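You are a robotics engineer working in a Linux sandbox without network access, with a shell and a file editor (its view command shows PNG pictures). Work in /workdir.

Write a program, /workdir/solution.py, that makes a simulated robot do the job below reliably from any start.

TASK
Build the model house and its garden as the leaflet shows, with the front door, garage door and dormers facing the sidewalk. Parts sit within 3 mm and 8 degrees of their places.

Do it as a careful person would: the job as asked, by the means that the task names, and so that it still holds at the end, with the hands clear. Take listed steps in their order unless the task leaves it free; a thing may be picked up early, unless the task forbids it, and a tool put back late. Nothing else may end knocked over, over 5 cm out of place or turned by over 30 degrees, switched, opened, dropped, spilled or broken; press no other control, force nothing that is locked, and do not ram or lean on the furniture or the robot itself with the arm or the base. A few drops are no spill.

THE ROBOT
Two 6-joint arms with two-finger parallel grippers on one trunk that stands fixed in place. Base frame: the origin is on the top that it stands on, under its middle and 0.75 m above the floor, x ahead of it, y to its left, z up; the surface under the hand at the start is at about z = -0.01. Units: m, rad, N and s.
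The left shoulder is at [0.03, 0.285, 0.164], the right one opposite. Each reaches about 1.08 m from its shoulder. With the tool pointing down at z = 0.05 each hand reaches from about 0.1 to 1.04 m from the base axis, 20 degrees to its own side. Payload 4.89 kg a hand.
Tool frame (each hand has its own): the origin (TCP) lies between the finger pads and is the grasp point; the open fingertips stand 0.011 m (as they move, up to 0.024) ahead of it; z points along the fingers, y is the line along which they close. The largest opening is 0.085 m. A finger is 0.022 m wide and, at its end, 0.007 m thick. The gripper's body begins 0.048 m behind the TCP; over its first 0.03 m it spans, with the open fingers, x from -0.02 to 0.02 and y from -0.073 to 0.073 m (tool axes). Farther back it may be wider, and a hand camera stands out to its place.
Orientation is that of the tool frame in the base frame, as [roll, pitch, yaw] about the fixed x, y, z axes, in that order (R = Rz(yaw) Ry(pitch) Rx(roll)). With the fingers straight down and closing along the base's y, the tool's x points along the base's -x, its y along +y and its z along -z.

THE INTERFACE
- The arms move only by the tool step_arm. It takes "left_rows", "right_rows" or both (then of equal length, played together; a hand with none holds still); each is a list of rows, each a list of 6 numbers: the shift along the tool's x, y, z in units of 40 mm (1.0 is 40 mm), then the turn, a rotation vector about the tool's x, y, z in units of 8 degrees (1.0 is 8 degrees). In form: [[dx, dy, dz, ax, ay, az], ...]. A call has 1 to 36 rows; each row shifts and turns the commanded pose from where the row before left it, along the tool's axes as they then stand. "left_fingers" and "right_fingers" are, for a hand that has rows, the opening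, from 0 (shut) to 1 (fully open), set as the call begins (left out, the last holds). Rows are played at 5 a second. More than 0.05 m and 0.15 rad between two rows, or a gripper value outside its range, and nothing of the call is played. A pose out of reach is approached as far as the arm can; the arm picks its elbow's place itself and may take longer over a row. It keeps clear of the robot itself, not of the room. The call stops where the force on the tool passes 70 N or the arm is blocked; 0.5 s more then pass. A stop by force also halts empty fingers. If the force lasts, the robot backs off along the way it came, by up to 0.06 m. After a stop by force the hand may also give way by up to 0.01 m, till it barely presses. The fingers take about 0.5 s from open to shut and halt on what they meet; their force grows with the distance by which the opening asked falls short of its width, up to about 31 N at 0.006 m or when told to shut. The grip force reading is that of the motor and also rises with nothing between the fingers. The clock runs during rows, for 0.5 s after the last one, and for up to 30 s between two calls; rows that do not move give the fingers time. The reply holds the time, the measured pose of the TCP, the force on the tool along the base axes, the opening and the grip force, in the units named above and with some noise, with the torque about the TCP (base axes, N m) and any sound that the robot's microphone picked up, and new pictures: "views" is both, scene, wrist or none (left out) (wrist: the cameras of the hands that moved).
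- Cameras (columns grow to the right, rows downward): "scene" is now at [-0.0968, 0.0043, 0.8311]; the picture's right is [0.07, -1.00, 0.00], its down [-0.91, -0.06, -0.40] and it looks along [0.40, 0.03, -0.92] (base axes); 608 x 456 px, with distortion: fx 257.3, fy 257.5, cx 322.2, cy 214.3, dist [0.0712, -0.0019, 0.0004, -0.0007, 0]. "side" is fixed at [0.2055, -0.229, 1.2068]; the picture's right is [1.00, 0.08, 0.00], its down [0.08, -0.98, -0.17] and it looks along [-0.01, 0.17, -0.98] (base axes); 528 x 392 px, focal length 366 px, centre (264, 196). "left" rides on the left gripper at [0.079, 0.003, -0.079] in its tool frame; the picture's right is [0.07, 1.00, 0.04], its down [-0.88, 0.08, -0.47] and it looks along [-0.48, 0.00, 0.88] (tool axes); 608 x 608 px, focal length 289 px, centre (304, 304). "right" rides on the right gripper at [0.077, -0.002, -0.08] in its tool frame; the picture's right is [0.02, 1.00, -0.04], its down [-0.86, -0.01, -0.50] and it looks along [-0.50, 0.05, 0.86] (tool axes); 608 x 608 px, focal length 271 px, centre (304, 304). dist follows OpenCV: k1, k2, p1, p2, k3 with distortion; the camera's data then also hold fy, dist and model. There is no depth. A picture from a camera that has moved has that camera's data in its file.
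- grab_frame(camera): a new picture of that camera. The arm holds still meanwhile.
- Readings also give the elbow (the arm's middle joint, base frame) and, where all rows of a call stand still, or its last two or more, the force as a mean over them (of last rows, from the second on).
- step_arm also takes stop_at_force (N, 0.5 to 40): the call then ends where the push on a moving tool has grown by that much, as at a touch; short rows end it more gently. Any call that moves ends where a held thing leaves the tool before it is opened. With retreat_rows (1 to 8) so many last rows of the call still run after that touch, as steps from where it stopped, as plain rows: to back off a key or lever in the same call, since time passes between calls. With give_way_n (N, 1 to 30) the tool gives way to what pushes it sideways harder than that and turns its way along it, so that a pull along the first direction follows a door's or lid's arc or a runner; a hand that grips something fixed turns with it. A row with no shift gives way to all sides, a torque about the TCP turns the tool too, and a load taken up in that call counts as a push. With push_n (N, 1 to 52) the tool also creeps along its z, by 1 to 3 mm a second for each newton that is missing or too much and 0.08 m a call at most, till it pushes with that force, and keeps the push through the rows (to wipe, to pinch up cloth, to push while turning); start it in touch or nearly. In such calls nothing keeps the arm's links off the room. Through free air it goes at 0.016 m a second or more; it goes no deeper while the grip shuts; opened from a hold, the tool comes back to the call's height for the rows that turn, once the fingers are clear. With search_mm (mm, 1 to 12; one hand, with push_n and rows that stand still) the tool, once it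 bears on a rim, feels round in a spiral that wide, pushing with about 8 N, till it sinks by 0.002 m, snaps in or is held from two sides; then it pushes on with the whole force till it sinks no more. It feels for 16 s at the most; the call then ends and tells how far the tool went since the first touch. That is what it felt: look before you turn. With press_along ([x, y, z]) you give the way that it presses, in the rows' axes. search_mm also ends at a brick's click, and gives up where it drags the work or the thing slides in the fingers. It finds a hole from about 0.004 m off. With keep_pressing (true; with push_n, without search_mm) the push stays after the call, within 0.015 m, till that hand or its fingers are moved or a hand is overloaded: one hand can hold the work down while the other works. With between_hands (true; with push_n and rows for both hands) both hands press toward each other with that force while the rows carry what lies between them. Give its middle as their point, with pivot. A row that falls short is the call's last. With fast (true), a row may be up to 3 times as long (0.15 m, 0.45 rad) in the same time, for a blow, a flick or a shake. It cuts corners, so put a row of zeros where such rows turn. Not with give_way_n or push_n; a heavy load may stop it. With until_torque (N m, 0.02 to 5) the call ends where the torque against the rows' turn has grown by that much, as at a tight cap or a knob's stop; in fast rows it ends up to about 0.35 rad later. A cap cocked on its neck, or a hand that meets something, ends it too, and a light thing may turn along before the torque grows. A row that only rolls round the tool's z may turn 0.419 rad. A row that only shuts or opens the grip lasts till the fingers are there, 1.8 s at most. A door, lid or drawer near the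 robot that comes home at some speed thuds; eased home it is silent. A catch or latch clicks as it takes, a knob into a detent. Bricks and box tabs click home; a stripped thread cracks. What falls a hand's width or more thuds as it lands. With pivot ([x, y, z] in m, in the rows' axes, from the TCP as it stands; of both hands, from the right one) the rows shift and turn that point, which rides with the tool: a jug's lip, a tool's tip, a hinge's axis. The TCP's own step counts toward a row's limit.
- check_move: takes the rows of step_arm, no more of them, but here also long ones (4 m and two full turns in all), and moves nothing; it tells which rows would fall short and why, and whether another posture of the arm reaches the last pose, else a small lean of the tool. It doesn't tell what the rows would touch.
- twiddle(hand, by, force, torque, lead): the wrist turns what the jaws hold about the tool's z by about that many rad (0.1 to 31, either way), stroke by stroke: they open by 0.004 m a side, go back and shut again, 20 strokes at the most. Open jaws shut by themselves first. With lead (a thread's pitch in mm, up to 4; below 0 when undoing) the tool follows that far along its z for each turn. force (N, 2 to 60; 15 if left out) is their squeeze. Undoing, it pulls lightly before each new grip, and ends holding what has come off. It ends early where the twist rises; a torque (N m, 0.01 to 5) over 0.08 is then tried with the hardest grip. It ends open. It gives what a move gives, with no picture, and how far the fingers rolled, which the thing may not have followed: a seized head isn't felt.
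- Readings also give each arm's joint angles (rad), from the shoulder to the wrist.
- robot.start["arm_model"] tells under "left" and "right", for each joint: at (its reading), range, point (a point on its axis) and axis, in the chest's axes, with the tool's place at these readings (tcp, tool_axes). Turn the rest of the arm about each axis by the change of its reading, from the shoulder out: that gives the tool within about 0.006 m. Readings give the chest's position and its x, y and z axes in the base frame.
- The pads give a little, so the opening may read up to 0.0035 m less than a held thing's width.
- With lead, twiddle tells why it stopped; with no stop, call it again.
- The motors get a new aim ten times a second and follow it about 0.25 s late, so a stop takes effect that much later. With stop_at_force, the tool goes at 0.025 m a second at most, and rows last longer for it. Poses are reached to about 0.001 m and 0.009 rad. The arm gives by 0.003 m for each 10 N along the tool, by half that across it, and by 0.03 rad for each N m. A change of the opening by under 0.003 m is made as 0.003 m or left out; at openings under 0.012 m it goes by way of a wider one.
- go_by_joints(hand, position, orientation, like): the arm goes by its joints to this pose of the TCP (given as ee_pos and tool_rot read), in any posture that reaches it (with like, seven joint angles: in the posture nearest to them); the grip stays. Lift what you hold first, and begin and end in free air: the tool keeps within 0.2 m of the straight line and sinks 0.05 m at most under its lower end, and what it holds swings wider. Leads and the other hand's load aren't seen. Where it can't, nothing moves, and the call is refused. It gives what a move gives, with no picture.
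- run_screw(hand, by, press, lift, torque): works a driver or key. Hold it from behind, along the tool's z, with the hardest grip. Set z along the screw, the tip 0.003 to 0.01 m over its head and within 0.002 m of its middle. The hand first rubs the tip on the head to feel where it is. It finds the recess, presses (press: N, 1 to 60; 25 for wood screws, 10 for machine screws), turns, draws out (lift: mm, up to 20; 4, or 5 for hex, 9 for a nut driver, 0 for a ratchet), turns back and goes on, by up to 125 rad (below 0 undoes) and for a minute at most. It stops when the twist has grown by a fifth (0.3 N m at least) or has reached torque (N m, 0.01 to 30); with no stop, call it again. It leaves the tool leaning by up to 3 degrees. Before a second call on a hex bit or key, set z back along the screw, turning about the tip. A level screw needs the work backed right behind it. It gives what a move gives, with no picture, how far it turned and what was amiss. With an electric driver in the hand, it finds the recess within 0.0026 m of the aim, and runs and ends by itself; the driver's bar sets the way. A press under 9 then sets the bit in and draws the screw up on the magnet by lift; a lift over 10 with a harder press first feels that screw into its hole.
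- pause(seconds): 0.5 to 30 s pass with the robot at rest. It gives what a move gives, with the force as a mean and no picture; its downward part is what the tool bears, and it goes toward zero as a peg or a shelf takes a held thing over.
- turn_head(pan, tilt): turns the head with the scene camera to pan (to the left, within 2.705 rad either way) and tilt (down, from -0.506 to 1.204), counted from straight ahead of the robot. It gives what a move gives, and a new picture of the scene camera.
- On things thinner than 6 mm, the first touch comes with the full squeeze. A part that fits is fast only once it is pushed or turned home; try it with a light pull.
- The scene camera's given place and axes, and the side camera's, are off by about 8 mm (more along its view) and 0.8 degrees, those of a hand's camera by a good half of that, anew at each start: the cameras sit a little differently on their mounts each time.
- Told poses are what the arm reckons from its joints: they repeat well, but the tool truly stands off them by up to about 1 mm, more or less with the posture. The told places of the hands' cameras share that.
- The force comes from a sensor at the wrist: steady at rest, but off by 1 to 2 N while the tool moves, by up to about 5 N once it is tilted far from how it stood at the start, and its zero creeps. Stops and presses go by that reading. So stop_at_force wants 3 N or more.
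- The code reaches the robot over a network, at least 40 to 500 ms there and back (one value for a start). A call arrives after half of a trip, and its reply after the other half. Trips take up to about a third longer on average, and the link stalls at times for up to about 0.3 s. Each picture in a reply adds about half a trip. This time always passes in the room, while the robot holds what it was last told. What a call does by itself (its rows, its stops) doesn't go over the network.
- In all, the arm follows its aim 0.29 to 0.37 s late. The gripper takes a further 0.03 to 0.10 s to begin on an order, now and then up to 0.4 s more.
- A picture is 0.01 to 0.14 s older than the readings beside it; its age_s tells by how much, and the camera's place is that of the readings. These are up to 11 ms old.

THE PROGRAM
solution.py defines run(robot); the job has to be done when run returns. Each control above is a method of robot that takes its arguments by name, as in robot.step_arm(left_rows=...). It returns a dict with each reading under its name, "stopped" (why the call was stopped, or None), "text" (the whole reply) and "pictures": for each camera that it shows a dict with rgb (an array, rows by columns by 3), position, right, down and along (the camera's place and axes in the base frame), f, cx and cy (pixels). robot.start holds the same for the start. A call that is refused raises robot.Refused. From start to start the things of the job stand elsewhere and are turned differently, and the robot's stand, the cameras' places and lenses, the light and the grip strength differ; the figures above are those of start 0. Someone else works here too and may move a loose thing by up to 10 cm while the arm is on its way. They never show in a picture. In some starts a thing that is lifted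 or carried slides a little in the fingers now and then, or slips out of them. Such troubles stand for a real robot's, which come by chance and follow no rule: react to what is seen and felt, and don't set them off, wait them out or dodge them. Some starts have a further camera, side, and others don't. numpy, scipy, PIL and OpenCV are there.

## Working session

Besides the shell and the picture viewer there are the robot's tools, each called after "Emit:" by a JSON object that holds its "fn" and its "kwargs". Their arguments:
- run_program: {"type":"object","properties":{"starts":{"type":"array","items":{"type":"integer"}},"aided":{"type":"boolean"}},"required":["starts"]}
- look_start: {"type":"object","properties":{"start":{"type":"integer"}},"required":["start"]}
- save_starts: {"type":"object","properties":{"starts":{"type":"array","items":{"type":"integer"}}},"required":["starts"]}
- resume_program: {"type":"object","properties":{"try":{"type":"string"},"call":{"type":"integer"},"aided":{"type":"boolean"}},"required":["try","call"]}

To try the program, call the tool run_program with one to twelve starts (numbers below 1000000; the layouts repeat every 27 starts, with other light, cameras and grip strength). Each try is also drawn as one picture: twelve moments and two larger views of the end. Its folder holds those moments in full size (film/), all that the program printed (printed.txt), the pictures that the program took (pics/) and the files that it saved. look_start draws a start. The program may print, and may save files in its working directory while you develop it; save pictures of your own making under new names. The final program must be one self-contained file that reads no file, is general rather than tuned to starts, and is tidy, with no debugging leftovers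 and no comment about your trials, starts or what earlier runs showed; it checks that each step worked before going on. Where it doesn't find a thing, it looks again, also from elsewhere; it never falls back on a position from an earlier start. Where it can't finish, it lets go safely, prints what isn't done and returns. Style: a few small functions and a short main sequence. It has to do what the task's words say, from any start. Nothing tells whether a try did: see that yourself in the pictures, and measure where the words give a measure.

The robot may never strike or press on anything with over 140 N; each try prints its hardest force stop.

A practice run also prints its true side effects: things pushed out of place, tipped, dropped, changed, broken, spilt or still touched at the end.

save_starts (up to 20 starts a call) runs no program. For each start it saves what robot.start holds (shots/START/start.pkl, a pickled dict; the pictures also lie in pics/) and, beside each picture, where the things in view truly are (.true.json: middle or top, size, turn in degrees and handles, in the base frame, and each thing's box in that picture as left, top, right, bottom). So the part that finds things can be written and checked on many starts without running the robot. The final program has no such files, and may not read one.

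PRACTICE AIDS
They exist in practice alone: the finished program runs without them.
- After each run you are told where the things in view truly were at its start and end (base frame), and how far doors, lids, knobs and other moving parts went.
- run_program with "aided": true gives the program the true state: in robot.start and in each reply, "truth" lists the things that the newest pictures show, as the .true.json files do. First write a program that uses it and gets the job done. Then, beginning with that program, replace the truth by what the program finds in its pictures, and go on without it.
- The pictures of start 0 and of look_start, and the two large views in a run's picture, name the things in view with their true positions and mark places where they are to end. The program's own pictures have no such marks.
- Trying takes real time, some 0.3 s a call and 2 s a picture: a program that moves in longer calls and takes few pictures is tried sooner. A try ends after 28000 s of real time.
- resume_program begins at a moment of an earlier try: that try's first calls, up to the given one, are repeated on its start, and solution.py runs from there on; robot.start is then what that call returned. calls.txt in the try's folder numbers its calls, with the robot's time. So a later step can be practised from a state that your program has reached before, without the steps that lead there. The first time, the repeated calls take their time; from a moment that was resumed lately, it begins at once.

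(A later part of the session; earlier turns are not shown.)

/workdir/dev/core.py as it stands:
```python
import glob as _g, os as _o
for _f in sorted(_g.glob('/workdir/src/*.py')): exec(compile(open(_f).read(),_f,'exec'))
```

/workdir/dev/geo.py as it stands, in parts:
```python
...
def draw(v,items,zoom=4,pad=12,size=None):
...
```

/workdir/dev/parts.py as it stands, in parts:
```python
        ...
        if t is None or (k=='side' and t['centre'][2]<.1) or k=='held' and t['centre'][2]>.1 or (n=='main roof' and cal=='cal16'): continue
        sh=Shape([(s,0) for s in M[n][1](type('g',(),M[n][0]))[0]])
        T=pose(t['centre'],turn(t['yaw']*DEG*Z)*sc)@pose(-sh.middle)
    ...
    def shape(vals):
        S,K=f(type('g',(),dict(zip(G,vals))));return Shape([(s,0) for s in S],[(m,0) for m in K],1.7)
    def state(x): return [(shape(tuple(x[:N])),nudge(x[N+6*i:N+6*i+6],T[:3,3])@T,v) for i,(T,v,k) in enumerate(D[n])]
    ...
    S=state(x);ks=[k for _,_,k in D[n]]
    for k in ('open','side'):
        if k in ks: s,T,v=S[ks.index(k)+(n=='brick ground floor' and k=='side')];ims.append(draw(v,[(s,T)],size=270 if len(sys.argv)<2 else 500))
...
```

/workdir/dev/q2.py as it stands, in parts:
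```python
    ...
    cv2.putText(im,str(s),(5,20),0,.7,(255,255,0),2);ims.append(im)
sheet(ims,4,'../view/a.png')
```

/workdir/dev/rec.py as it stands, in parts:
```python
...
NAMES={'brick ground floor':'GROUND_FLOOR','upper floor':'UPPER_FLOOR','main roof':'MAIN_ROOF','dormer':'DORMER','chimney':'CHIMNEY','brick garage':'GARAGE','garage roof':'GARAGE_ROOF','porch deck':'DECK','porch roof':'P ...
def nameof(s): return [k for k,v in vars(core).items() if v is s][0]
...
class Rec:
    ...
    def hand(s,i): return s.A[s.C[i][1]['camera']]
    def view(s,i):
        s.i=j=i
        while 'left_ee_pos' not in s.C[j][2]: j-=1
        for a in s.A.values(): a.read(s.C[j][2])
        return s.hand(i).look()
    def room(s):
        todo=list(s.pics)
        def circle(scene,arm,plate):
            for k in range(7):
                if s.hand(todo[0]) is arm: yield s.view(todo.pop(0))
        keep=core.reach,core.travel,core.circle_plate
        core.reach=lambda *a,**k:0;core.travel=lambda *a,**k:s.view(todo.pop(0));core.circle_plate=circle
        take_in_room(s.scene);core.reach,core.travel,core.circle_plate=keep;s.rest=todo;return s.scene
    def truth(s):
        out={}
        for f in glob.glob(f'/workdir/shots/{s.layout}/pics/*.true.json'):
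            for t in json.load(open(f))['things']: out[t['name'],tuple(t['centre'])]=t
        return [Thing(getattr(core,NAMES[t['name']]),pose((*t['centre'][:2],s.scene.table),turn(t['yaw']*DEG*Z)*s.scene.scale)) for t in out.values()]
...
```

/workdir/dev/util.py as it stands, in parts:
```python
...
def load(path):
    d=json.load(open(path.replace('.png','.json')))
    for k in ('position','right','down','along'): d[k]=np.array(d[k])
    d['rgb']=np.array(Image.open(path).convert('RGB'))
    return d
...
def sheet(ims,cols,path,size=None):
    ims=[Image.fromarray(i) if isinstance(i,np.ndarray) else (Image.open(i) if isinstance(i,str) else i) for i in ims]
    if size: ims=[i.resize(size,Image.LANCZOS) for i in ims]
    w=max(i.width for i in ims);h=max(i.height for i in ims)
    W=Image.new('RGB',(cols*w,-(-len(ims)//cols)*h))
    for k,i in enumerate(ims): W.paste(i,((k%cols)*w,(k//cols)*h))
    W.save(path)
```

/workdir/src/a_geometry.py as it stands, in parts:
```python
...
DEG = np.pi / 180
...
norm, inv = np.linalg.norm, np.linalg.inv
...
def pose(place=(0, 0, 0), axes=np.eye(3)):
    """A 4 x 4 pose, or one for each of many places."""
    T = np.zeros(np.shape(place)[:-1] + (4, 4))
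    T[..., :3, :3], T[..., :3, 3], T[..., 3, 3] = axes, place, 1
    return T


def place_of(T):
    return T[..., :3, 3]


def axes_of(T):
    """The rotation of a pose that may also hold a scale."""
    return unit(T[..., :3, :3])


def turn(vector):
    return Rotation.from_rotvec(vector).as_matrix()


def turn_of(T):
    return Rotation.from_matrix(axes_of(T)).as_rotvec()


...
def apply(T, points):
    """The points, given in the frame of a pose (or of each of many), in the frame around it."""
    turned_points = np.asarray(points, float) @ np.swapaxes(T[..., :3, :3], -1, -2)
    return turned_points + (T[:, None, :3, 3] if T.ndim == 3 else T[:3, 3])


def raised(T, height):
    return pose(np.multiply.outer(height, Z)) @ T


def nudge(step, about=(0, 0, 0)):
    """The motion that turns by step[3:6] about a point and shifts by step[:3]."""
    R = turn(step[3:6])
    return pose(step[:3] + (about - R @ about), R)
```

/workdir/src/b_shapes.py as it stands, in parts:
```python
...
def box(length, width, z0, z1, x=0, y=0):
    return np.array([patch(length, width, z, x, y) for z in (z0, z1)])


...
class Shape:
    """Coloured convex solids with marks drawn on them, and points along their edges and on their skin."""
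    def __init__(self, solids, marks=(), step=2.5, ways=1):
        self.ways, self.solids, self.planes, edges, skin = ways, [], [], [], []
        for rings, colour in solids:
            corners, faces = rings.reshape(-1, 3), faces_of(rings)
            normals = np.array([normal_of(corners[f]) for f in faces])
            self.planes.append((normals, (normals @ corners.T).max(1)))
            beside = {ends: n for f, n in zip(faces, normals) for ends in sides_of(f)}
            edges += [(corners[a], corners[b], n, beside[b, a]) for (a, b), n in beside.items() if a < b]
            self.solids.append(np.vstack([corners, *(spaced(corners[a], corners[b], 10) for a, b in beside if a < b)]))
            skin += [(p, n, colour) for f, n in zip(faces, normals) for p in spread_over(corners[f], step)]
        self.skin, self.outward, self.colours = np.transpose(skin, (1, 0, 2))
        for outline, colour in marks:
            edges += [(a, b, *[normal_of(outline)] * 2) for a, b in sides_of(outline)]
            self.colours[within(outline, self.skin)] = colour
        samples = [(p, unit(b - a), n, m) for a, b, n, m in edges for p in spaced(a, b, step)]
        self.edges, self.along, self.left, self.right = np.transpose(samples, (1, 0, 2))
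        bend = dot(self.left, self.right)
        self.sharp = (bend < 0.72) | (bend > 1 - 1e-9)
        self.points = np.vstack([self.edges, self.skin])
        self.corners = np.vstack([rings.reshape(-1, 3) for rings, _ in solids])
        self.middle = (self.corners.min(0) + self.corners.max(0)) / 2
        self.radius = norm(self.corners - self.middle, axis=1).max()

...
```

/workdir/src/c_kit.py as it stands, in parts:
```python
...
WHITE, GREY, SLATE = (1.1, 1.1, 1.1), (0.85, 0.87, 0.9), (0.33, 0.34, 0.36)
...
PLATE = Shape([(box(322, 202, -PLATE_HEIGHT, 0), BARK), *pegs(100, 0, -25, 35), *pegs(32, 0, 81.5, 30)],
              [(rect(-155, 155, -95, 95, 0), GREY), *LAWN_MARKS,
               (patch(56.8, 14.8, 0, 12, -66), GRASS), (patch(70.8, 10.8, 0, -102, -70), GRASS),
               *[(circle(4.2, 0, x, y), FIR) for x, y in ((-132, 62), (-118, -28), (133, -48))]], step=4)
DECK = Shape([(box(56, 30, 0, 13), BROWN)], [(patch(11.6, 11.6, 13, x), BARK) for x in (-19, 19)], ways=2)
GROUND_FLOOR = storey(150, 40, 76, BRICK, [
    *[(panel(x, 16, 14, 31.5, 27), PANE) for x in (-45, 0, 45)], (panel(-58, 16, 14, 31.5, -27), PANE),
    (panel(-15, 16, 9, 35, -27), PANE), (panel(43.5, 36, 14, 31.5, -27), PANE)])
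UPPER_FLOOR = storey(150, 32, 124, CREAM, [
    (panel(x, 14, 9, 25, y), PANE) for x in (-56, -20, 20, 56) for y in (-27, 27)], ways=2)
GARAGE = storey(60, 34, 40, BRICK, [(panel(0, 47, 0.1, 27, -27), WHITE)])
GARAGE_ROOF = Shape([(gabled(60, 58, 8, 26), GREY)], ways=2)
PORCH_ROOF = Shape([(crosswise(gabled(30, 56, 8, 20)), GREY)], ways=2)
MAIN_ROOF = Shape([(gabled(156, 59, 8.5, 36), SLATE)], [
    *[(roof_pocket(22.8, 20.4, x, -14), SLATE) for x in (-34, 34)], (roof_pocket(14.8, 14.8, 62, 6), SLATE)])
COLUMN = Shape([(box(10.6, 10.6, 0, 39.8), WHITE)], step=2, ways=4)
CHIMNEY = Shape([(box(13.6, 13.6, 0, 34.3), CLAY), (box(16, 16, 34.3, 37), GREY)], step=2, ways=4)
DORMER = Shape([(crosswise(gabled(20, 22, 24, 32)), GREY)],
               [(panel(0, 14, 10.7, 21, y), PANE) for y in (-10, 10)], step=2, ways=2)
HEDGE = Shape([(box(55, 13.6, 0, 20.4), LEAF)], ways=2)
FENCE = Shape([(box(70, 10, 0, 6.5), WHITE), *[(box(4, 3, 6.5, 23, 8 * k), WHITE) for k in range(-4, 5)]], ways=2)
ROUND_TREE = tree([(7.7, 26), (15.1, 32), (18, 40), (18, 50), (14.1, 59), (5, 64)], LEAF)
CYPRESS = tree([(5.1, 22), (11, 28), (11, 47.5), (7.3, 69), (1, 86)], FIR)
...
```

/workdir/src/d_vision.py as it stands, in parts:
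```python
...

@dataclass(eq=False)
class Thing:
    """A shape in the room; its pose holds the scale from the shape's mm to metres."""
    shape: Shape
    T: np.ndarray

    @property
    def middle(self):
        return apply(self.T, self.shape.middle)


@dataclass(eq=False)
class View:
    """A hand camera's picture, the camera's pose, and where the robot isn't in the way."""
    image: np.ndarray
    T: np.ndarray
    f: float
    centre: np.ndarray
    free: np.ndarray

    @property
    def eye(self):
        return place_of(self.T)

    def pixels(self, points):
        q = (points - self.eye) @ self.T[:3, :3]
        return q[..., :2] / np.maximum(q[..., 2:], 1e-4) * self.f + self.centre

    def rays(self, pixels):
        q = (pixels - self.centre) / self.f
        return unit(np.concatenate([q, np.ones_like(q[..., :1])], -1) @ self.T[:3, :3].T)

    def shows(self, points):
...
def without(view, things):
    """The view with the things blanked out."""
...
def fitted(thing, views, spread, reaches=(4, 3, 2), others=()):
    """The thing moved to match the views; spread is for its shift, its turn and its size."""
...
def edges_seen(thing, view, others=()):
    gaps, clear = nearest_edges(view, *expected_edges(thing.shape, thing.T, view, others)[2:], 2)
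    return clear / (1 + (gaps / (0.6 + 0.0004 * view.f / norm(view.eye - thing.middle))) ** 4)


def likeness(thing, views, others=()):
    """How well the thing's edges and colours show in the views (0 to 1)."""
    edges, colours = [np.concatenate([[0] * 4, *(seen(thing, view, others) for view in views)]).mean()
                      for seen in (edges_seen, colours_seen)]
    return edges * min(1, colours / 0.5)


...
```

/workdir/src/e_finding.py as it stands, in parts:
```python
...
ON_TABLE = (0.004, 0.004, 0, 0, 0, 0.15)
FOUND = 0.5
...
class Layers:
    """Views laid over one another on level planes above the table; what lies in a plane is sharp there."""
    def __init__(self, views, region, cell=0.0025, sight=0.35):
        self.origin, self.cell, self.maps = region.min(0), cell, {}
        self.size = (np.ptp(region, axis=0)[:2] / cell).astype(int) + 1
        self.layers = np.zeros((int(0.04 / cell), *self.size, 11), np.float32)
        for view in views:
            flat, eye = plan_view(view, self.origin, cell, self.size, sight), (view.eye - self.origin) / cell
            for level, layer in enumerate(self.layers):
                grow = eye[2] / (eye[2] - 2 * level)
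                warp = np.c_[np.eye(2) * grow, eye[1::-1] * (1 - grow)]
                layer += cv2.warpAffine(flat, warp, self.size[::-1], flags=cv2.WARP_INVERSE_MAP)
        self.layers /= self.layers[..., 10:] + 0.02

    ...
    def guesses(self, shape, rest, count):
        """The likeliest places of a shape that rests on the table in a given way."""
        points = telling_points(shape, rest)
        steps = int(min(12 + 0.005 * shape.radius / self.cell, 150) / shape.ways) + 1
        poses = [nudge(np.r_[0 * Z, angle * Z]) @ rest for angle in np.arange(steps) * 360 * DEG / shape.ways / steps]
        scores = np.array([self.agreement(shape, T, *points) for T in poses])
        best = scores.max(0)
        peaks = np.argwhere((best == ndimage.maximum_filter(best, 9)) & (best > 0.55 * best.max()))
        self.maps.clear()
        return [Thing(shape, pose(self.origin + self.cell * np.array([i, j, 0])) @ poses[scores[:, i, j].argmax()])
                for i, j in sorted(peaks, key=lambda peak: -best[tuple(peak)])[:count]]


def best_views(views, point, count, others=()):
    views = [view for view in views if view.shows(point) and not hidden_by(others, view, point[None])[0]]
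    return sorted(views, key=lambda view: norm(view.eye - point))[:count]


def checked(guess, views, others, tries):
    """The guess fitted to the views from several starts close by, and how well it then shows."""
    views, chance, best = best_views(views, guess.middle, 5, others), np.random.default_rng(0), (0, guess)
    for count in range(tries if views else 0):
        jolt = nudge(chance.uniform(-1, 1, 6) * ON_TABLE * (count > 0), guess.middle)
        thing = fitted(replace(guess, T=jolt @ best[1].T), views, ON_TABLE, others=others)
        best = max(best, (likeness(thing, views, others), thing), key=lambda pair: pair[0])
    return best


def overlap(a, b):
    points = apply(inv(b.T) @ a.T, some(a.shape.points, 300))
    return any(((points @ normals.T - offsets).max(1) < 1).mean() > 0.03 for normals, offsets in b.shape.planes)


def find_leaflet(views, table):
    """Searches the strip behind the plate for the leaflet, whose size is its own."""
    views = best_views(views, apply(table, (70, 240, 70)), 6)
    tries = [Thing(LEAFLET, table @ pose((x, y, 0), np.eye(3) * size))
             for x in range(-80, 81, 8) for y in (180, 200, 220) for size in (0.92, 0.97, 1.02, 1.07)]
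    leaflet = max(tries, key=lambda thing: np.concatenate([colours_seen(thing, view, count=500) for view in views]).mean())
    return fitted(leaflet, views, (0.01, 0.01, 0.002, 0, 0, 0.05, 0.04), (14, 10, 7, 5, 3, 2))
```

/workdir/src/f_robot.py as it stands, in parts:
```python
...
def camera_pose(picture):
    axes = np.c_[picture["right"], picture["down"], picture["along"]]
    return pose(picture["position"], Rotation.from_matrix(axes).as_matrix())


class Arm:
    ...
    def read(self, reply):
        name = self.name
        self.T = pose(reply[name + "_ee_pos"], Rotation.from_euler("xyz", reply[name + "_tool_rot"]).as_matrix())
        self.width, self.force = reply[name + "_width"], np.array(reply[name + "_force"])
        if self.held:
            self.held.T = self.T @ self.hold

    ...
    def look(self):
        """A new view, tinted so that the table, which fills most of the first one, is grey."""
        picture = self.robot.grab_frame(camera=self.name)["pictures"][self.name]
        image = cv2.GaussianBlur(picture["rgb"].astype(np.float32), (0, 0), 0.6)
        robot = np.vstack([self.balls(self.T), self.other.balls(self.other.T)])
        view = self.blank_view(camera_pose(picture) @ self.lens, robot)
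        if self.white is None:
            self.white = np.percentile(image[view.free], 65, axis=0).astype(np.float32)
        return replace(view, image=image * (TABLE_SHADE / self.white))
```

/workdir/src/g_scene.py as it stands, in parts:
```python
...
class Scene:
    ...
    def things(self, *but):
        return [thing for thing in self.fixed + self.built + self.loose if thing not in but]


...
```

View /workdir/view/a.png

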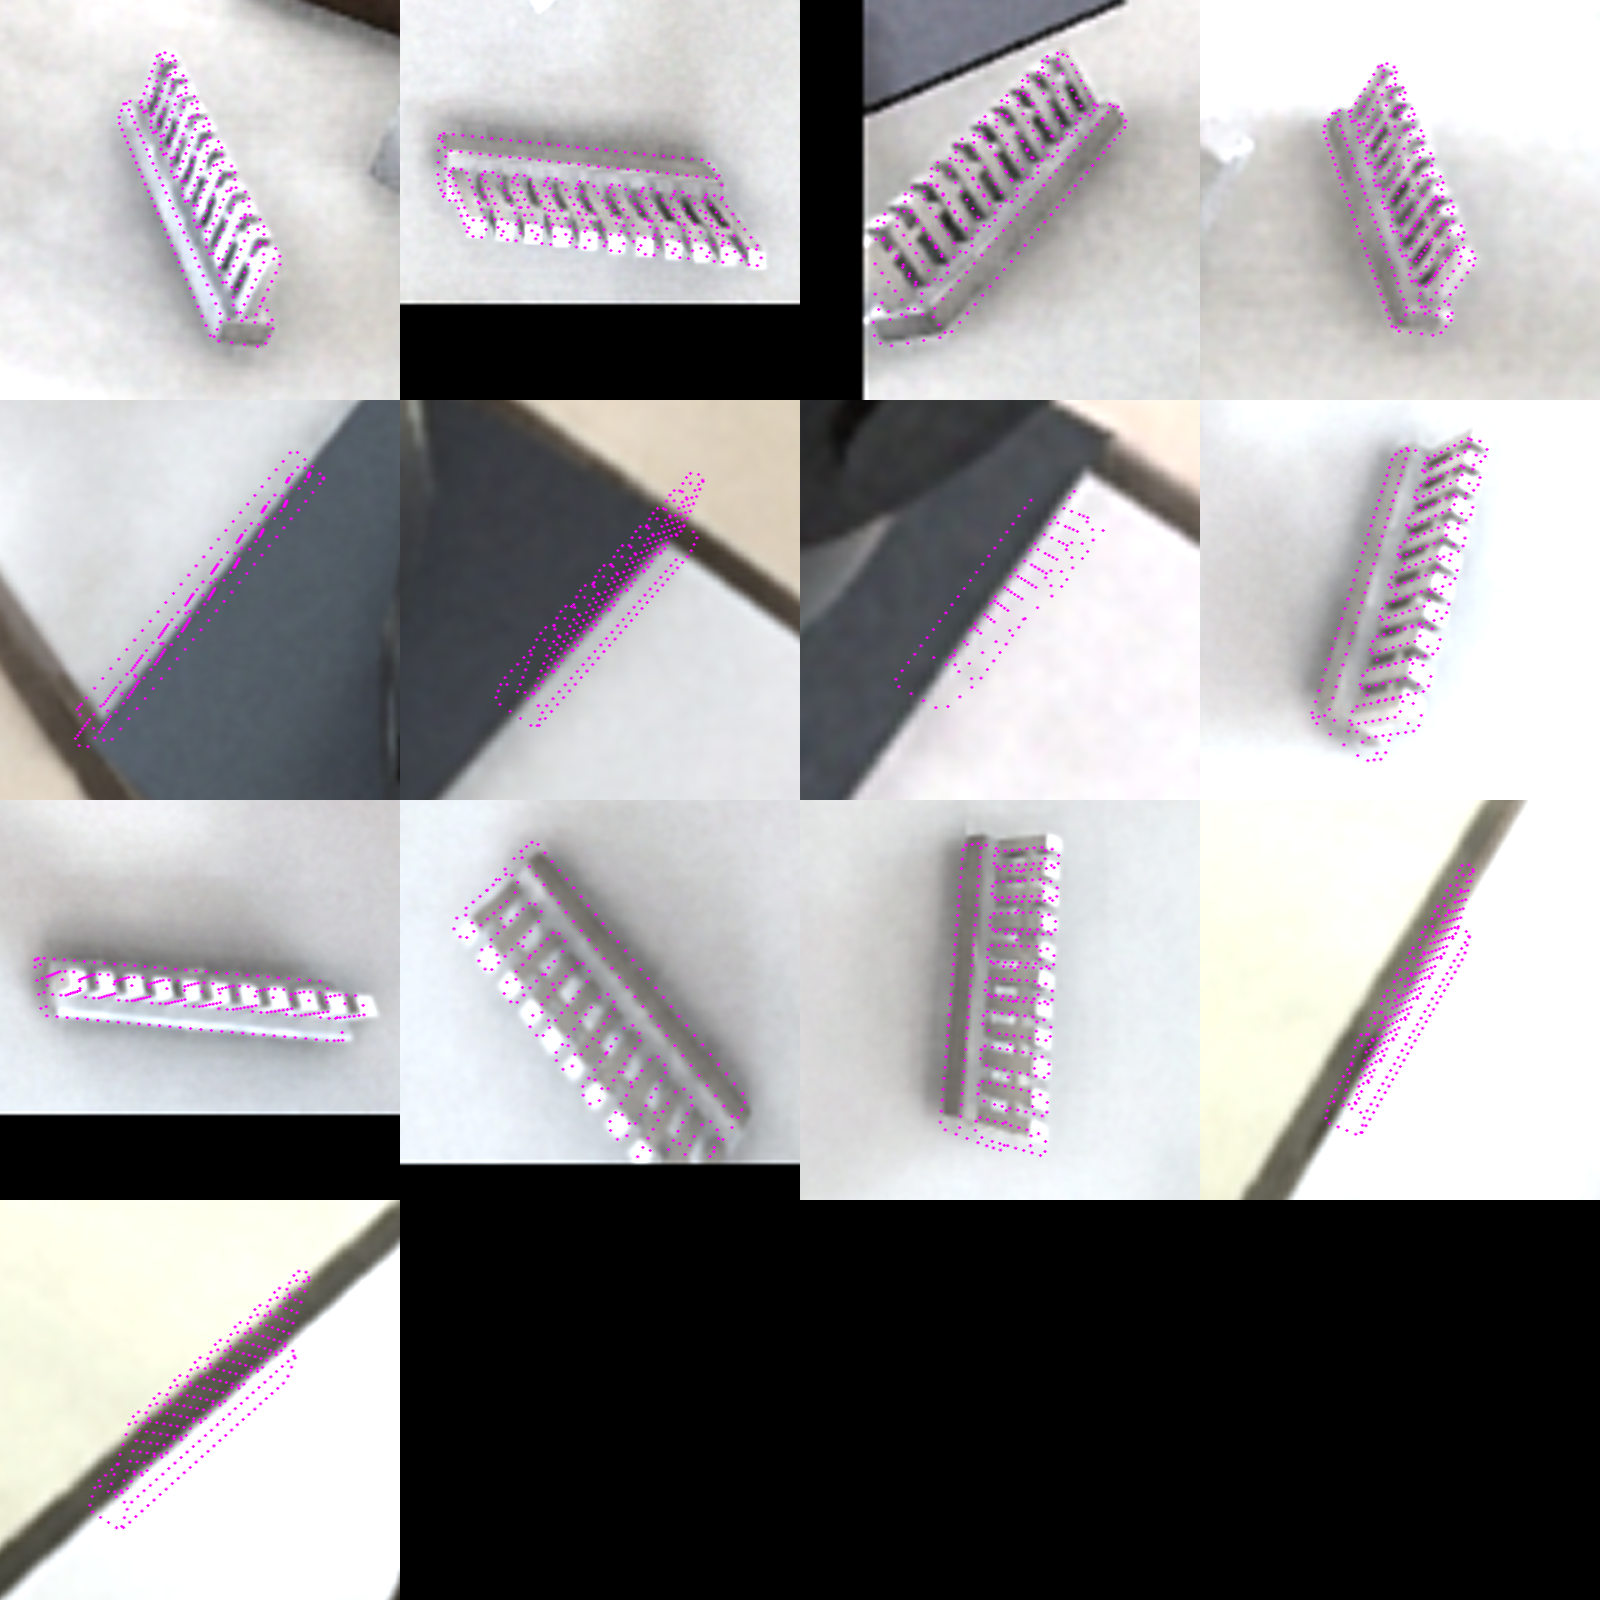

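View /workdir/start0/pics/000_scene.png

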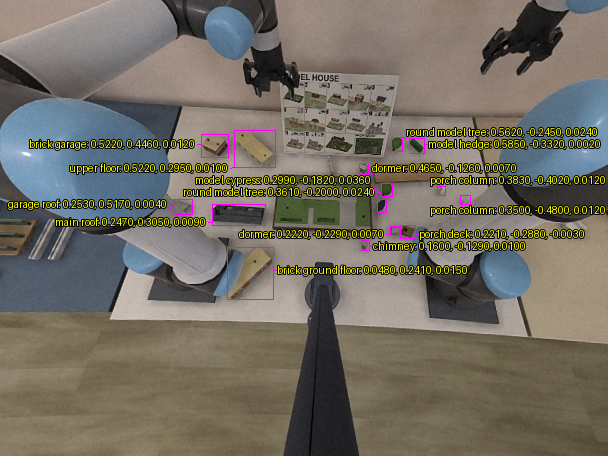

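```bash
cd /workdir/dev; sed -i "s/^'picket fence':.*/'picket fence':(dict(h=6.5,w=4,d=6.4,t=3.5,H=23,L=70,W=10),lambda g:([box(g.L,g.W,0,g.h)]+[box(g.w,g.t,g.h,g.H,i*g.d) for i in range(-5,6)],[])),/; s/(s,0) for s/(s,(0,0,0)) for s/g; s/(m,0) for m/(m,(0,0,0)) for m/" parts.py; sed -i "s/for k in ('open','side'):/for k in ('hover','open','side'):/" parts.py; python3 parts.py 'picket fence'
```

```text
median residual 0.2623561092744878 1226
   picket fence {'h': 6.68, 'w': 3.67, 'd': 6.52, 't': 3.63, 'H': 23.13, 'L': 69.77, 'W': 10.38}
```

View /workdir/view/a.png

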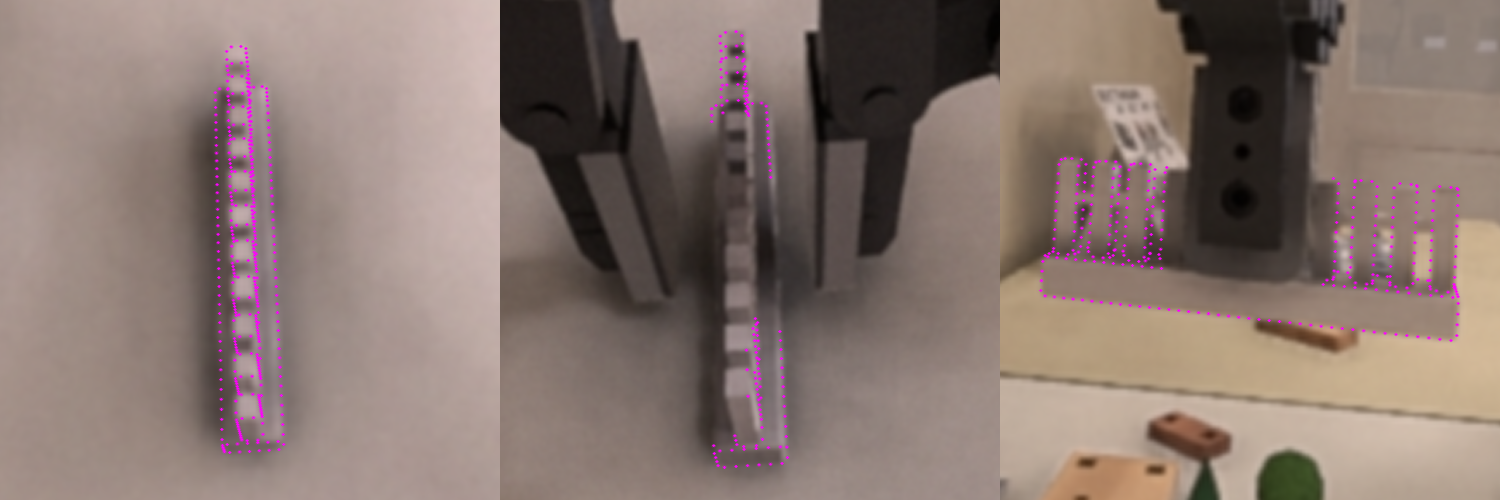

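```bash
cd /workdir; python3 - <<'E'
import re
p='src/c_kit.py';s=open(p).read()
s=s.replace('''FENCE = Shape([(box(70, 10, 0, 6.5), WHITE), *[(box(4, 3, 6.5, 23, 8 * k), WHITE) for k in range(-4, 5)]], ways=2)
''','''FENCE = Shape([(box(70, 10, 0, 6.7), WHITE), (box(66, 2, 16, 18.5), WHITE),
               *[(box(3.8, 3.4, 6.7, 23, 6.5 * k), WHITE) for k in range(-5, 6)]], ways=2)
''')
s+='''

@dataclass
class Step:
    """A part, its seat on the plate, how deep it sinks in there, and what bears it."""
    name: str
    shape: Shape
    seat: tuple
    depth: float
    bearer: Shape


STEPS = [
    Step("porch deck", DECK, (-40, -8, -5), 5, PLATE),
    Step("ground floor", GROUND_FLOOR, (-25, 35, 0), 6, PLATE),
    Step("garage", GARAGE, (81.5, 30, 0), 6, PLATE),
    Step("garage roof", GARAGE_ROOF, (81.5, 30, 34), 6, GARAGE),
    Step("left column", COLUMN, (-59, -8, 2), 6, DECK),
    Step("right column", COLUMN, (-21, -8, 2), 6, DECK),
    Step("porch roof", PORCH_ROOF, (-40, -8, 37), 5, COLUMN),
    Step("upper floor", UPPER_FLOOR, (-25, 35, 40), 6, GROUND_FLOOR),
    Step("main roof", MAIN_ROOF, (-25, 35, 72), 6, UPPER_FLOOR),
    Step("chimney", CHIMNEY, (37, 41, 84), 24, MAIN_ROOF),
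    Step("left dormer", DORMER, (-59, 21, 78), 27, MAIN_ROOF),
    Step("right dormer", DORMER, (9, 21, 78), 27, MAIN_ROOF),
    Step("hedge", HEDGE, (12, -66, -5), 5, PLATE),
    Step("fence", FENCE, (-102, -70, -5), 5, PLATE),
    Step("cypress", CYPRESS, (-132, 62, -12), 12, PLATE),
    Step("left round tree", ROUND_TREE, (-118, -28, -12), 12, PLATE),
    Step("right round tree", ROUND_TREE, (133, -48, -12), 12, PLATE),
]
'''
open(p,'w').write(s)
E
cd dev; python3 - <<'E'
from rec import *
for f in glob.glob('../shots/*/start.pkl'):
    s=pickle.load(open(f,'rb'))
    for h in('left','right'):
        if set(s['pictures'][h])-{'position','right','down','along','f','cx','cy','age_s','rgb'}: print(f,s['pictures'][h].keys())
r=Rec('008_start5')
for i in r.pics[:14]:
    r.view(i);a=r.hand(i);p=r.C[i][2]['pictures'][a.name]
    D=inv(a.T)@camera_pose(p)@inv(a.mount);print(a.name,place_of(D)*1e3,turn_of(D)*1e3)
print(p['position'],p['right'],p['f'])
print(json.load(open(glob.glob('../shots/0/pics/*.true.json')[0]))['things'][0])
print(pickle.load(open('../runs/006_start16/log.pkl','rb'))[20]['truth'][0])
print([k for k in r.C[5][2]])
print(r.C[4][2]['text'])
E
```

```text
left [ 0.032  0.127 -0.089] [1.004 0.058 1.224]
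left [-0.081  0.08  -0.068] [-0.165  0.422  1.39 ]
left [-0.014  0.096  0.13 ] [0.308 0.24  0.426]
left [-0.058  0.398  0.089] [-1.148 -0.305 -0.261]
left [ 0.178  0.001 -0.209] [ 0.311 -0.988  1.592]
left [-0.097  0.424  0.019] [1.442 0.203 0.07 ]
left [ 0.038  0.101 -0.147] [-0.826 -1.27   0.43 ]
left [-0.185  0.363 -0.304] [ 0.776 -1.691  1.584]
right [-0.198  0.161  0.044] [ 0.828 -1.727  0.002]
right [-0.3   -0.061 -0.277] [ 0.059  0.661 -0.294]
right [-0.344  0.175 -0.02 ] [-0.022  0.467  0.142]
right [ 0.007 -0.008 -0.329] [0.331 1.559 0.637]
right [-0.014  0.3    0.12 ] [-0.077 -0.102 -0.611]
right [-0.298  0.249 -0.42 ] [-1.49   0.008 -0.076]
[ 0.372 -0.185  0.228] [-0.916 -0.4   -0.042] 253.4
{'name': 'brick ground floor', 'centre': [0.048, 0.241, 0.015], 'size': [0.158, 0.057, 0.049], 'yaw': 140.0, 'tilt': 0, 'foot_top_z': [-0.01, 0.039], 'box': [207, 108, 252, 143]}
{'name': 'brick ground floor', 'centre': [0.362, 0.042, 0.041], 'size': [0.162, 0.058, 0.05], 'yaw': -180.0, 'tilt': 9, 'foot_top_z': [0.012, 0.07]}
['stopped', 'text', 'taken', 'truth', 'pictures']
time: 14.8
left_ee_pos: [0.2537, 0.0056, 0.2902]
left_tool_rot: [3.14, 0.091, 2.927]
left_force: [0.7, 1.2, 0.1]
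left_mean force: [0.28, 0.82, 0.01]
left_wrist_torque: [-0.17, 0.08, -0.03]
left_width: 0.0851
left_grip_force: 0.1
left_joint angles: [0.867, -0.148, 0.0, 1.874, 1.796, 1.627, 0.651]
left_elbow: [0.0141, 0.464, 0.5839]
right_ee_pos: [-0.3085, -0.7272, 0.3537]
right_tool_rot: [-3.14, -0.003, 0.7]
right_force: [0.3, 0.6, -1.1]
right_mean force: [0.34, 0.36, -0.83]
right_wrist_torque: [-0.04, 0.04, -0.03]
right_width: 0.0851
right_grip_force: 0.1
right_joint angles: [-2.728, -0.072, 0.0, 1.621, 1.546, 1.574, -0.286]
right_elbow: [0.0899, -0.4141, 0.5879]
left joints allow a turn about the tool's z of: [3.665, -2.269]
chest position: [0.0, -0.0002, 0.1641]
chest axes: [[1.0, 0.0, 0.0], [0.0, 1.0, 0.0], [0.0, 0.0, 1.0]]
head pan, tilt: [-0.201, 1.119]
```

```bash
cd /workdir/dev; python3 - <<'E'
from rec import *
np.set_printoptions(precision=6)
r=Rec('008_start5')
for i in r.pics[:4]:
    a=r.hand(i);p=r.C[i][2]['pictures'][a.name];o=r.C[i-1][2]
    print(p['position'],p['right'],p['along'],o['left_ee_pos'],o['left_tool_rot'],o['right_ee_pos'],o['right_tool_rot'],o['chest position'])
p=r.start['pictures']['left'];print(p['position'],p['right'],r.start['left_ee_pos'],r.start['left_tool_rot'])
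print(r.C[5][2]['text'],r.C[5][2]['taken'])
E
ls ../runs/ ../runs/007*
```

```text
[0.1721 0.0236 0.3627] [0.2284 0.9736 0.0011] [ 0.4491 -0.1044 -0.8874] [0.2537, 0.0056, 0.2902] [3.14, 0.091, 2.927] [-0.3085, -0.7272, 0.3537] [-3.14, -0.003, 0.7] [0.0, -0.0002, 0.1641]
[ 0.3294 -0.164   0.268 ] [-0.9951 -0.0986 -0.0002] [-0.0371  0.3764 -0.9258] [0.3208, -0.088, 0.1882] [3.141, 0.0, -1.456] [-0.3084, -0.7272, 0.3537] [-3.14, -0.003, 0.7] [0.0, -0.0002, 0.1641]
[ 0.2013 -0.2329  0.2263] [-0.3907  0.9205  0.0024] [ 0.6132  0.2622 -0.7452] [0.2918, -0.1932, 0.177] [-3.14, 0.342, -2.725] [-0.3085, -0.7272, 0.3537] [-3.14, -0.003, 0.7] [0.0, -0.0002, 0.1641]
[ 0.1355 -0.0461  0.2756] [0.3337 0.9427 0.0049] [ 0.6945 -0.2424 -0.6774] [0.233, -0.0796, 0.236] [-3.14, 0.438, 2.815] [-0.3084, -0.7272, 0.3538] [-3.14, -0.003, 0.7] [0.0, -0.0002, 0.1641]
[0.4745 0.1055 0.3261] [ 0.0151  0.9999 -0.0013] [0.5511, 0.1054, 0.2464] [3.142, 0.0, -3.142]
taken 
../runs/:
003_start0
004_start0
005_start0
006_start16
006_start2
007_start1
008_start1
008_start26
008_start5
008_start8

../runs/007_start1:
calls.txt
film
film.png
log.txt
pics
printed.txt
solution.py
steps.pkl
```

```bash
cd /workdir; python3 - <<'E'
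def sub(p,a,b):
    s=open(p).read();assert s.count(a)==1,(p,a,s.count(a));open(p,'w').write(s.replace(a,b))
sub('src/e_finding.py','''        self.size = (np.ptp(region, axis=0)[:2] / cell).astype(int) + 1
''','''        self.size = (np.ptp(region, axis=0)[:2] / cell).astype(int) + 1
        outline = cv2.convexHull(((region - self.origin)[:, 1::-1] / cell).astype(np.int32))
        self.inside = cv2.fillConvexPoly(np.zeros(self.size, np.uint8), outline, 1)
''')
sub('src/e_finding.py','best = scores.max(0)\n','best = scores.max(0) * self.inside\n')
sub('src/f_robot.py','''        image = cv2.GaussianBlur(picture["rgb"]''','''        self.T = camera_pose(picture) @ inv(self.mount)
        image = cv2.GaussianBlur(picture["rgb"]''')
E
cat > dev/sub.py <<'E'
def sub(p,a,b):
    p='/workdir/'+p;s=open(p).read();assert s.count(a)==1,(p,a,s.count(a));open(p,'w').write(s.replace(a,b))
E
cat > dev/q.py <<'E'
from rec import *
KINDS=[getattr(core,n) for n in NAMES.values()]
out={};ims=[]
for run in('008_start5','008_start8','008_start1','008_start26'):
    r=Rec(run);sc=r.room();V=sc.views+[r.view(i) for i in r.rest];TT=r.truth()
    W=inv(sc.fixed[-1].T);P=np.vstack([apply(W@t.T,t.shape.corners) for t in TT]);print(P.min(0),P.max(0))
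    t=time.time();L=Layers([without(v,sc.things()) for v in V],sc.top-.015*Z);t1=time.time()
    s=FENCE;o=[];B=[]
    for g in L.guesses(s,pose(axes=np.eye(3)*sc.scale),12):
        e,th=checked(g,V,sc.things(),1);e2,th2=checked(g,V,sc.things(),8);B.append((e2,th2))
        o.append('%02d/%02d'%(e*100,e2*100))
    print(' '.join(o))
    th=max(B,key=lambda b:b[0])[1];ims+=[draw(v,[(s,th.T)],size=300) for v in (best_views(V,th.middle,4)*4)[:4]]
    for t in TT:
        if t.shape.ways==1:
            a=checked(t,V,sc.things(),1)[1];b=Thing(a.shape,a.T@pose(axes=turn(np.pi*Z)))
            vs=best_views(V,a.middle,8)
            print(nameof(a.shape),'%.2f %.2f'%(likeness(a,vs[:5]),likeness(b,vs[:5])),np.array([edges_seen(a,v).mean()-edges_seen(b,v).mean() for v in vs]))
sheet(ims,4,'../view/a.png')
E
cd dev; python3 q.py
```

```text
[-526.647 -294.785    0.   ] [480.214 303.034  85.782]
58/61 30/30 27/27 31/37 26/30 27/30 26/32 26/28 19/20 19/19 24/25 22/25
GROUND_FLOOR 0.77 0.72 [-0.     0.053  0.052  0.048  0.061  0.012  0.053  0.002]
MAIN_ROOF 0.82 0.68 [0.099 0.152 0.191 0.181 0.114 0.146 0.189 0.152]
GARAGE 0.86 0.83 [ 0.    -0.     0.054  0.068 -0.     0.081  0.05   0.044]
[-454.105 -211.935    0.   ] [532.81  312.149  87.57 ]
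23/25 25/27 27/35 23/35 22/24 24/26 19/32 25/25 24/25 20/21 23/23 41/41
GROUND_FLOOR 0.85 0.79 [0.065 0.077 0.029 0.055 0.032 0.059 0.046 0.057]
MAIN_ROOF 0.79 0.64 [ 0.155  0.144  0.144  0.163  0.141  0.182 -0.089  0.125]
GARAGE 0.79 0.77 [ 0.001  0.    -0.012  0.007  0.055 -0.     0.092 -0.   ]
[-553.404 -189.468    0.   ] [558.761 279.915  84.706]
27/28 60/68 15/16 18/18 18/24 23/32 25/25 14/15 23/23 19/21 19/29
GROUND_FLOOR 0.79 0.76 [ 0.    -0.     0.059  0.077 -0.    -0.002  0.062  0.039]
MAIN_ROOF 0.68 0.60 [ 0.112  0.129  0.15  -0.109  0.009 -0.032 -0.085  0.051]
GARAGE 0.66 0.62 [ 0.067  0.029 -0.022]
[-490.243 -300.125    0.   ] [516.821 297.953  92.323]
09/11 16/19 11/11 08/12 19/21 24/25 16/18 19/19 23/26 13/14 14/16 27/27
GROUND_FLOOR 0.85 0.83 [-0.     0.01  -0.     0.048  0.05  -0.    -0.     0.071]
MAIN_ROOF 0.80 0.69 [ 0.162  0.145  0.175 -0.028  0.114  0.071  0.081 -0.041]
GARAGE 0.81 0.77 [-0.     0.051  0.    -0.     0.062 -0.023  0.034]
```

View /workdir/view/a.png

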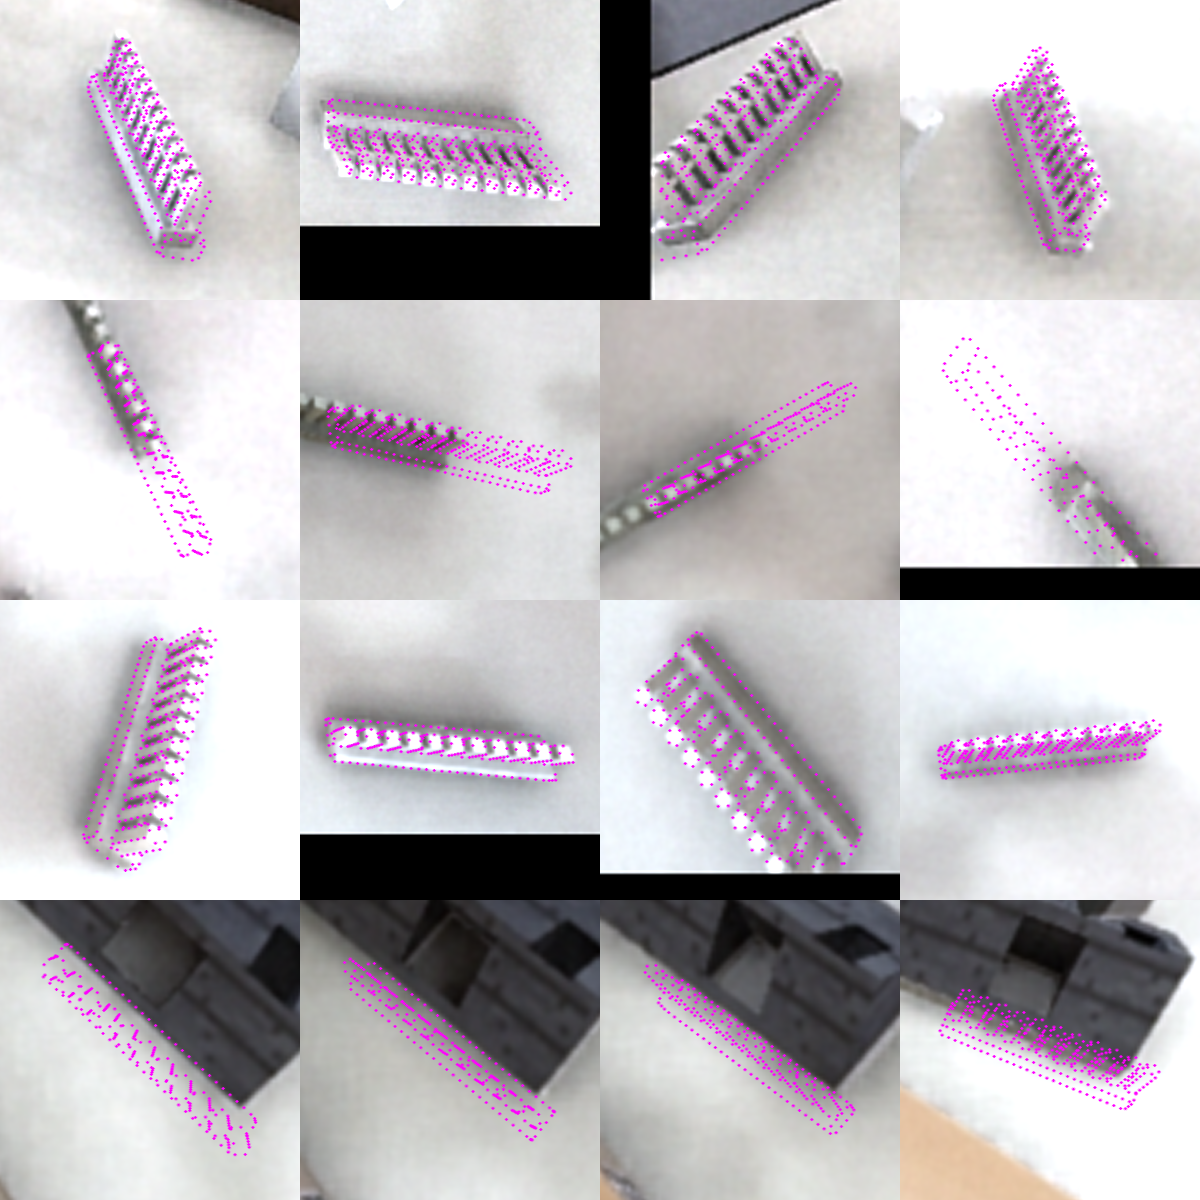

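```bash
cd /workdir; python3 - <<'E'
p='src/e_finding.py';s=open(p).read()
a=s.index('def checked(');b=s.index('def overlap(')
s=s[:a]+'''def checked(guess, views, others, spread=ON_TABLE):
    """The guess fitted to the views, hopping on while a place or turn close by shows better."""
    def settled(hop, thing):
        thing = fitted(replace(thing, T=nudge(hop, thing.middle) @ thing.T), views, spread, others=others)
        return replace(thing, score=likeness(thing, views, others))

    views = best_views(views, guess.middle, 7, others)
    best, last = settled(np.zeros(6), guess) if views else replace(guess, score=0), 0.65 * FOUND
    while best.score > last + 0.004:
        shift = 6.5 * best.T[:3, 0] * (X + Y)
        hops = [np.r_[shift, 0 * Z], np.r_[-shift, 0 * Z], *(np.r_[0 * Z, a * DEG * Z] for a in (90, 180))]
        last, best = best.score, max(best, *(settled(hop, best) for hop in hops), key=lambda thing: thing.score)
    return best


'''+s[b:]
a=s.index('def find_leaflet(')
s=s[:a]+'''@cache
def rests(shape):
    """The poses in which a shape can rest on a level top, the upright one first."""
    hull, middle, downs = ConvexHull(shape.corners).equations, shape.skin.mean(0), [-Z]
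    for *down, offset in hull:
        foot = middle - np.multiply(down, middle @ down + offset)
        if (hull @ np.r_[foot, 1]).max() < 1e-6 and (apply(shape.turns, downs) @ down).max() < 0.97:
            downs.append(down)
    poses = [pose(axes=Rotation.align_vectors(-Z, down)[0].as_matrix()) @ pose(-shape.middle) for down in downs]
    return [raised(T, -apply(T, shape.corners)[:, 2].min()) for T in poses]


def find(shapes, views, region, known, ways_to_rest):
    """Those of the shapes that show in the region, beside the things that are known."""
    layers, found = Layers([without(view, known) for view in views], region), []
    guesses = [checked(guess, views, known) for shape in dict.fromkeys(shapes)
               for rest in ways_to_rest(shape) for guess in layers.guesses(shape, rest, 6)]
    for thing in sorted(guesses, key=lambda thing: -thing.score):
        wanted = shapes.count(thing.shape) > sum(other.shape is thing.shape for other in found)
        if wanted and thing.score > FOUND and not any(overlap(thing, other) for other in known + found):
            found.append(thing)
    return found


'''+s[a:]
open(p,'w').write(s)
import sys;sys.path.insert(0,'dev')
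from sub import sub
sub('src/d_vision.py','''    T: np.ndarray

    @property
    def middle''','''    T: np.ndarray
    score: float = 0.0

    @property
    def middle''')
sub('src/b_shapes.py','''        self.ways, self.solids, self.planes, edges, skin = ways, [], [], [], []
''','''        self.turns = np.array([pose(axes=turn(k * 360 * DEG / ways * Z)) for k in range(ways)])
        self.solids, self.planes, edges, skin = [], [], [], []
''')
sub('src/e_finding.py','''        steps = int(min(12 + 0.005 * shape.radius / self.cell, 150) / shape.ways) + 1
        poses = [nudge(np.r_[0 * Z, angle * Z]) @ rest for angle in np.arange(steps) * 360 * DEG / shape.ways / steps]
''','''        ways = len(shape.turns) if abs(axes_of(rest)[2, 2]) > 0.99 else 1
        steps = int(min(12 + 0.005 * shape.radius / self.cell, 150) / ways) + 1
        poses = [pose(axes=turn(k * 360 * DEG / ways / steps * Z)) @ rest for k in range(steps)]
''')
E
cat > dev/q.py <<'E'
from rec import *
for n in list(NAMES.values())+['RACK']: print(n,[round(np.arccos(T[2,2])/DEG) for T in rests(getattr(core,n))],end='; ')
print();ims=[]
for run in('008_start5','008_start8','008_start1','008_start26'):
    r=Rec(run);sc=r.room();V=sc.views+[r.view(i) for i in r.rest];TT=r.truth();S=pose(axes=np.eye(3)*sc.scale)
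    want=[s.shape for s in STEPS]+[RACK]
    for n in (1,1,9):
        if not want: break
        t=time.time();F=find(want,V,sc.top-.015*Z,sc.things(),lambda s:[S@T for T in rests(s)[:n]]);sc.loose+=F
        for f in F: want.remove(f.shape)
        print(round(time.time()-t),' '.join('%s %02d'%(nameof(f.shape)[:8],f.score*100) for f in F),'| missing',[nameof(s) for s in want])
    for t in TT:
        f=min(sc.loose,key=lambda f:norm(f.middle-t.middle));e=norm(f.middle-t.middle);a=norm(turn_of(inv(t.T)@f.T@t.shape.turns),axis=1).min()/DEG
        if e>.0012 or a>2.5 and len(t.shape.turns)<9 or f.shape is not t.shape: print('   ',nameof(t.shape),e,a)
    for th in sc.loose:
        if th.shape in(FENCE,RACK): ims+=[draw(v,[(th.shape,th.T)],size=250) for v in (best_views(V,th.middle,3)*4)[:3]]
sheet(ims,6,'../view/a.png')
E
cd dev; python3 q.py
```

```text
GROUND_FLOOR [0, 90, 90, 90, 90, 166, 166]; UPPER_FLOOR [0, 90, 90, 166]; MAIN_ROOF [0, 90, 137, 90, 137]; DORMER [0, 90, 90, 144]; CHIMNEY [0, 88, 180]; GARAGE [0, 90, 90, 90, 90, 166, 166]; GARAGE_ROOF [0, 90, 148]; DECK [0, 90, 90, 180]; PORCH_ROOF [0, 90, 90, 157]; COLUMN [0, 90, 180]; ROUND_TREE [0, 71, 151, 180]; CYPRESS [0, 90, 180]; HEDGE [0, 90, 90, 180]; FENCE [0, 101, 180, 92]; RACK [0, 90, 90, 180]; 
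17 ROUND_TR 87 ROUND_TR 86 MAIN_ROO 84 CYPRESS 82 GARAGE 81 UPPER_FL 80 HEDGE 80 DECK 80 DORMER 78 GROUND_F 77 PORCH_RO 74 CHIMNEY 72 GARAGE_R 71 COLUMN 69 DORMER 65 COLUMN 64 FENCE 61 | missing ['RACK']
4  | missing ['RACK']
8 RACK 78 | missing []
    GARAGE 0.0016099921821092875 0.16538292544647087
    DECK 0.0012317944115939963 0.008144106448499232
    COLUMN 0.0012425098260191354 0.005428965030817424
18 ROUND_TR 89 ROUND_TR 88 GROUND_F 85 DECK 84 HEDGE 82 CYPRESS 82 MAIN_ROO 80 GARAGE 79 CHIMNEY 76 GARAGE_R 74 DORMER 73 UPPER_FL 73 DORMER 72 COLUMN 68 PORCH_RO 66 COLUMN 64 | missing ['FENCE', 'RACK']
9 FENCE 69 | missing ['RACK']
9 RACK 82 | missing []
15 DECK 79 ROUND_TR 78 HEDGE 78 CHIMNEY 75 ROUND_TR 75 CYPRESS 73 UPPER_FL 72 RACK 71 COLUMN 70 DORMER 68 FENCE 66 DORMER 66 GARAGE 66 GARAGE_R 65 MAIN_ROO 65 PORCH_RO 62 COLUMN 61 | missing ['GROUND_FLOOR']
4  | missing ['GROUND_FLOOR']
13  | missing ['GROUND_FLOOR']
    GROUND_FLOOR 0.14216776945343645 9.216443500471692
15 ROUND_TR 88 ROUND_TR 87 GROUND_F 84 CYPRESS 83 RACK 79 DECK 79 DORMER 77 GARAGE 76 CHIMNEY 74 DORMER 73 COLUMN 73 MAIN_ROO 72 HEDGE 72 COLUMN 72 UPPER_FL 71 GARAGE_R 67 PORCH_RO 66 | missing ['FENCE']
3  | missing ['FENCE']
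6  | missing ['FENCE']
    GARAGE 0.0013075773931483193 0.44986410119116377
```

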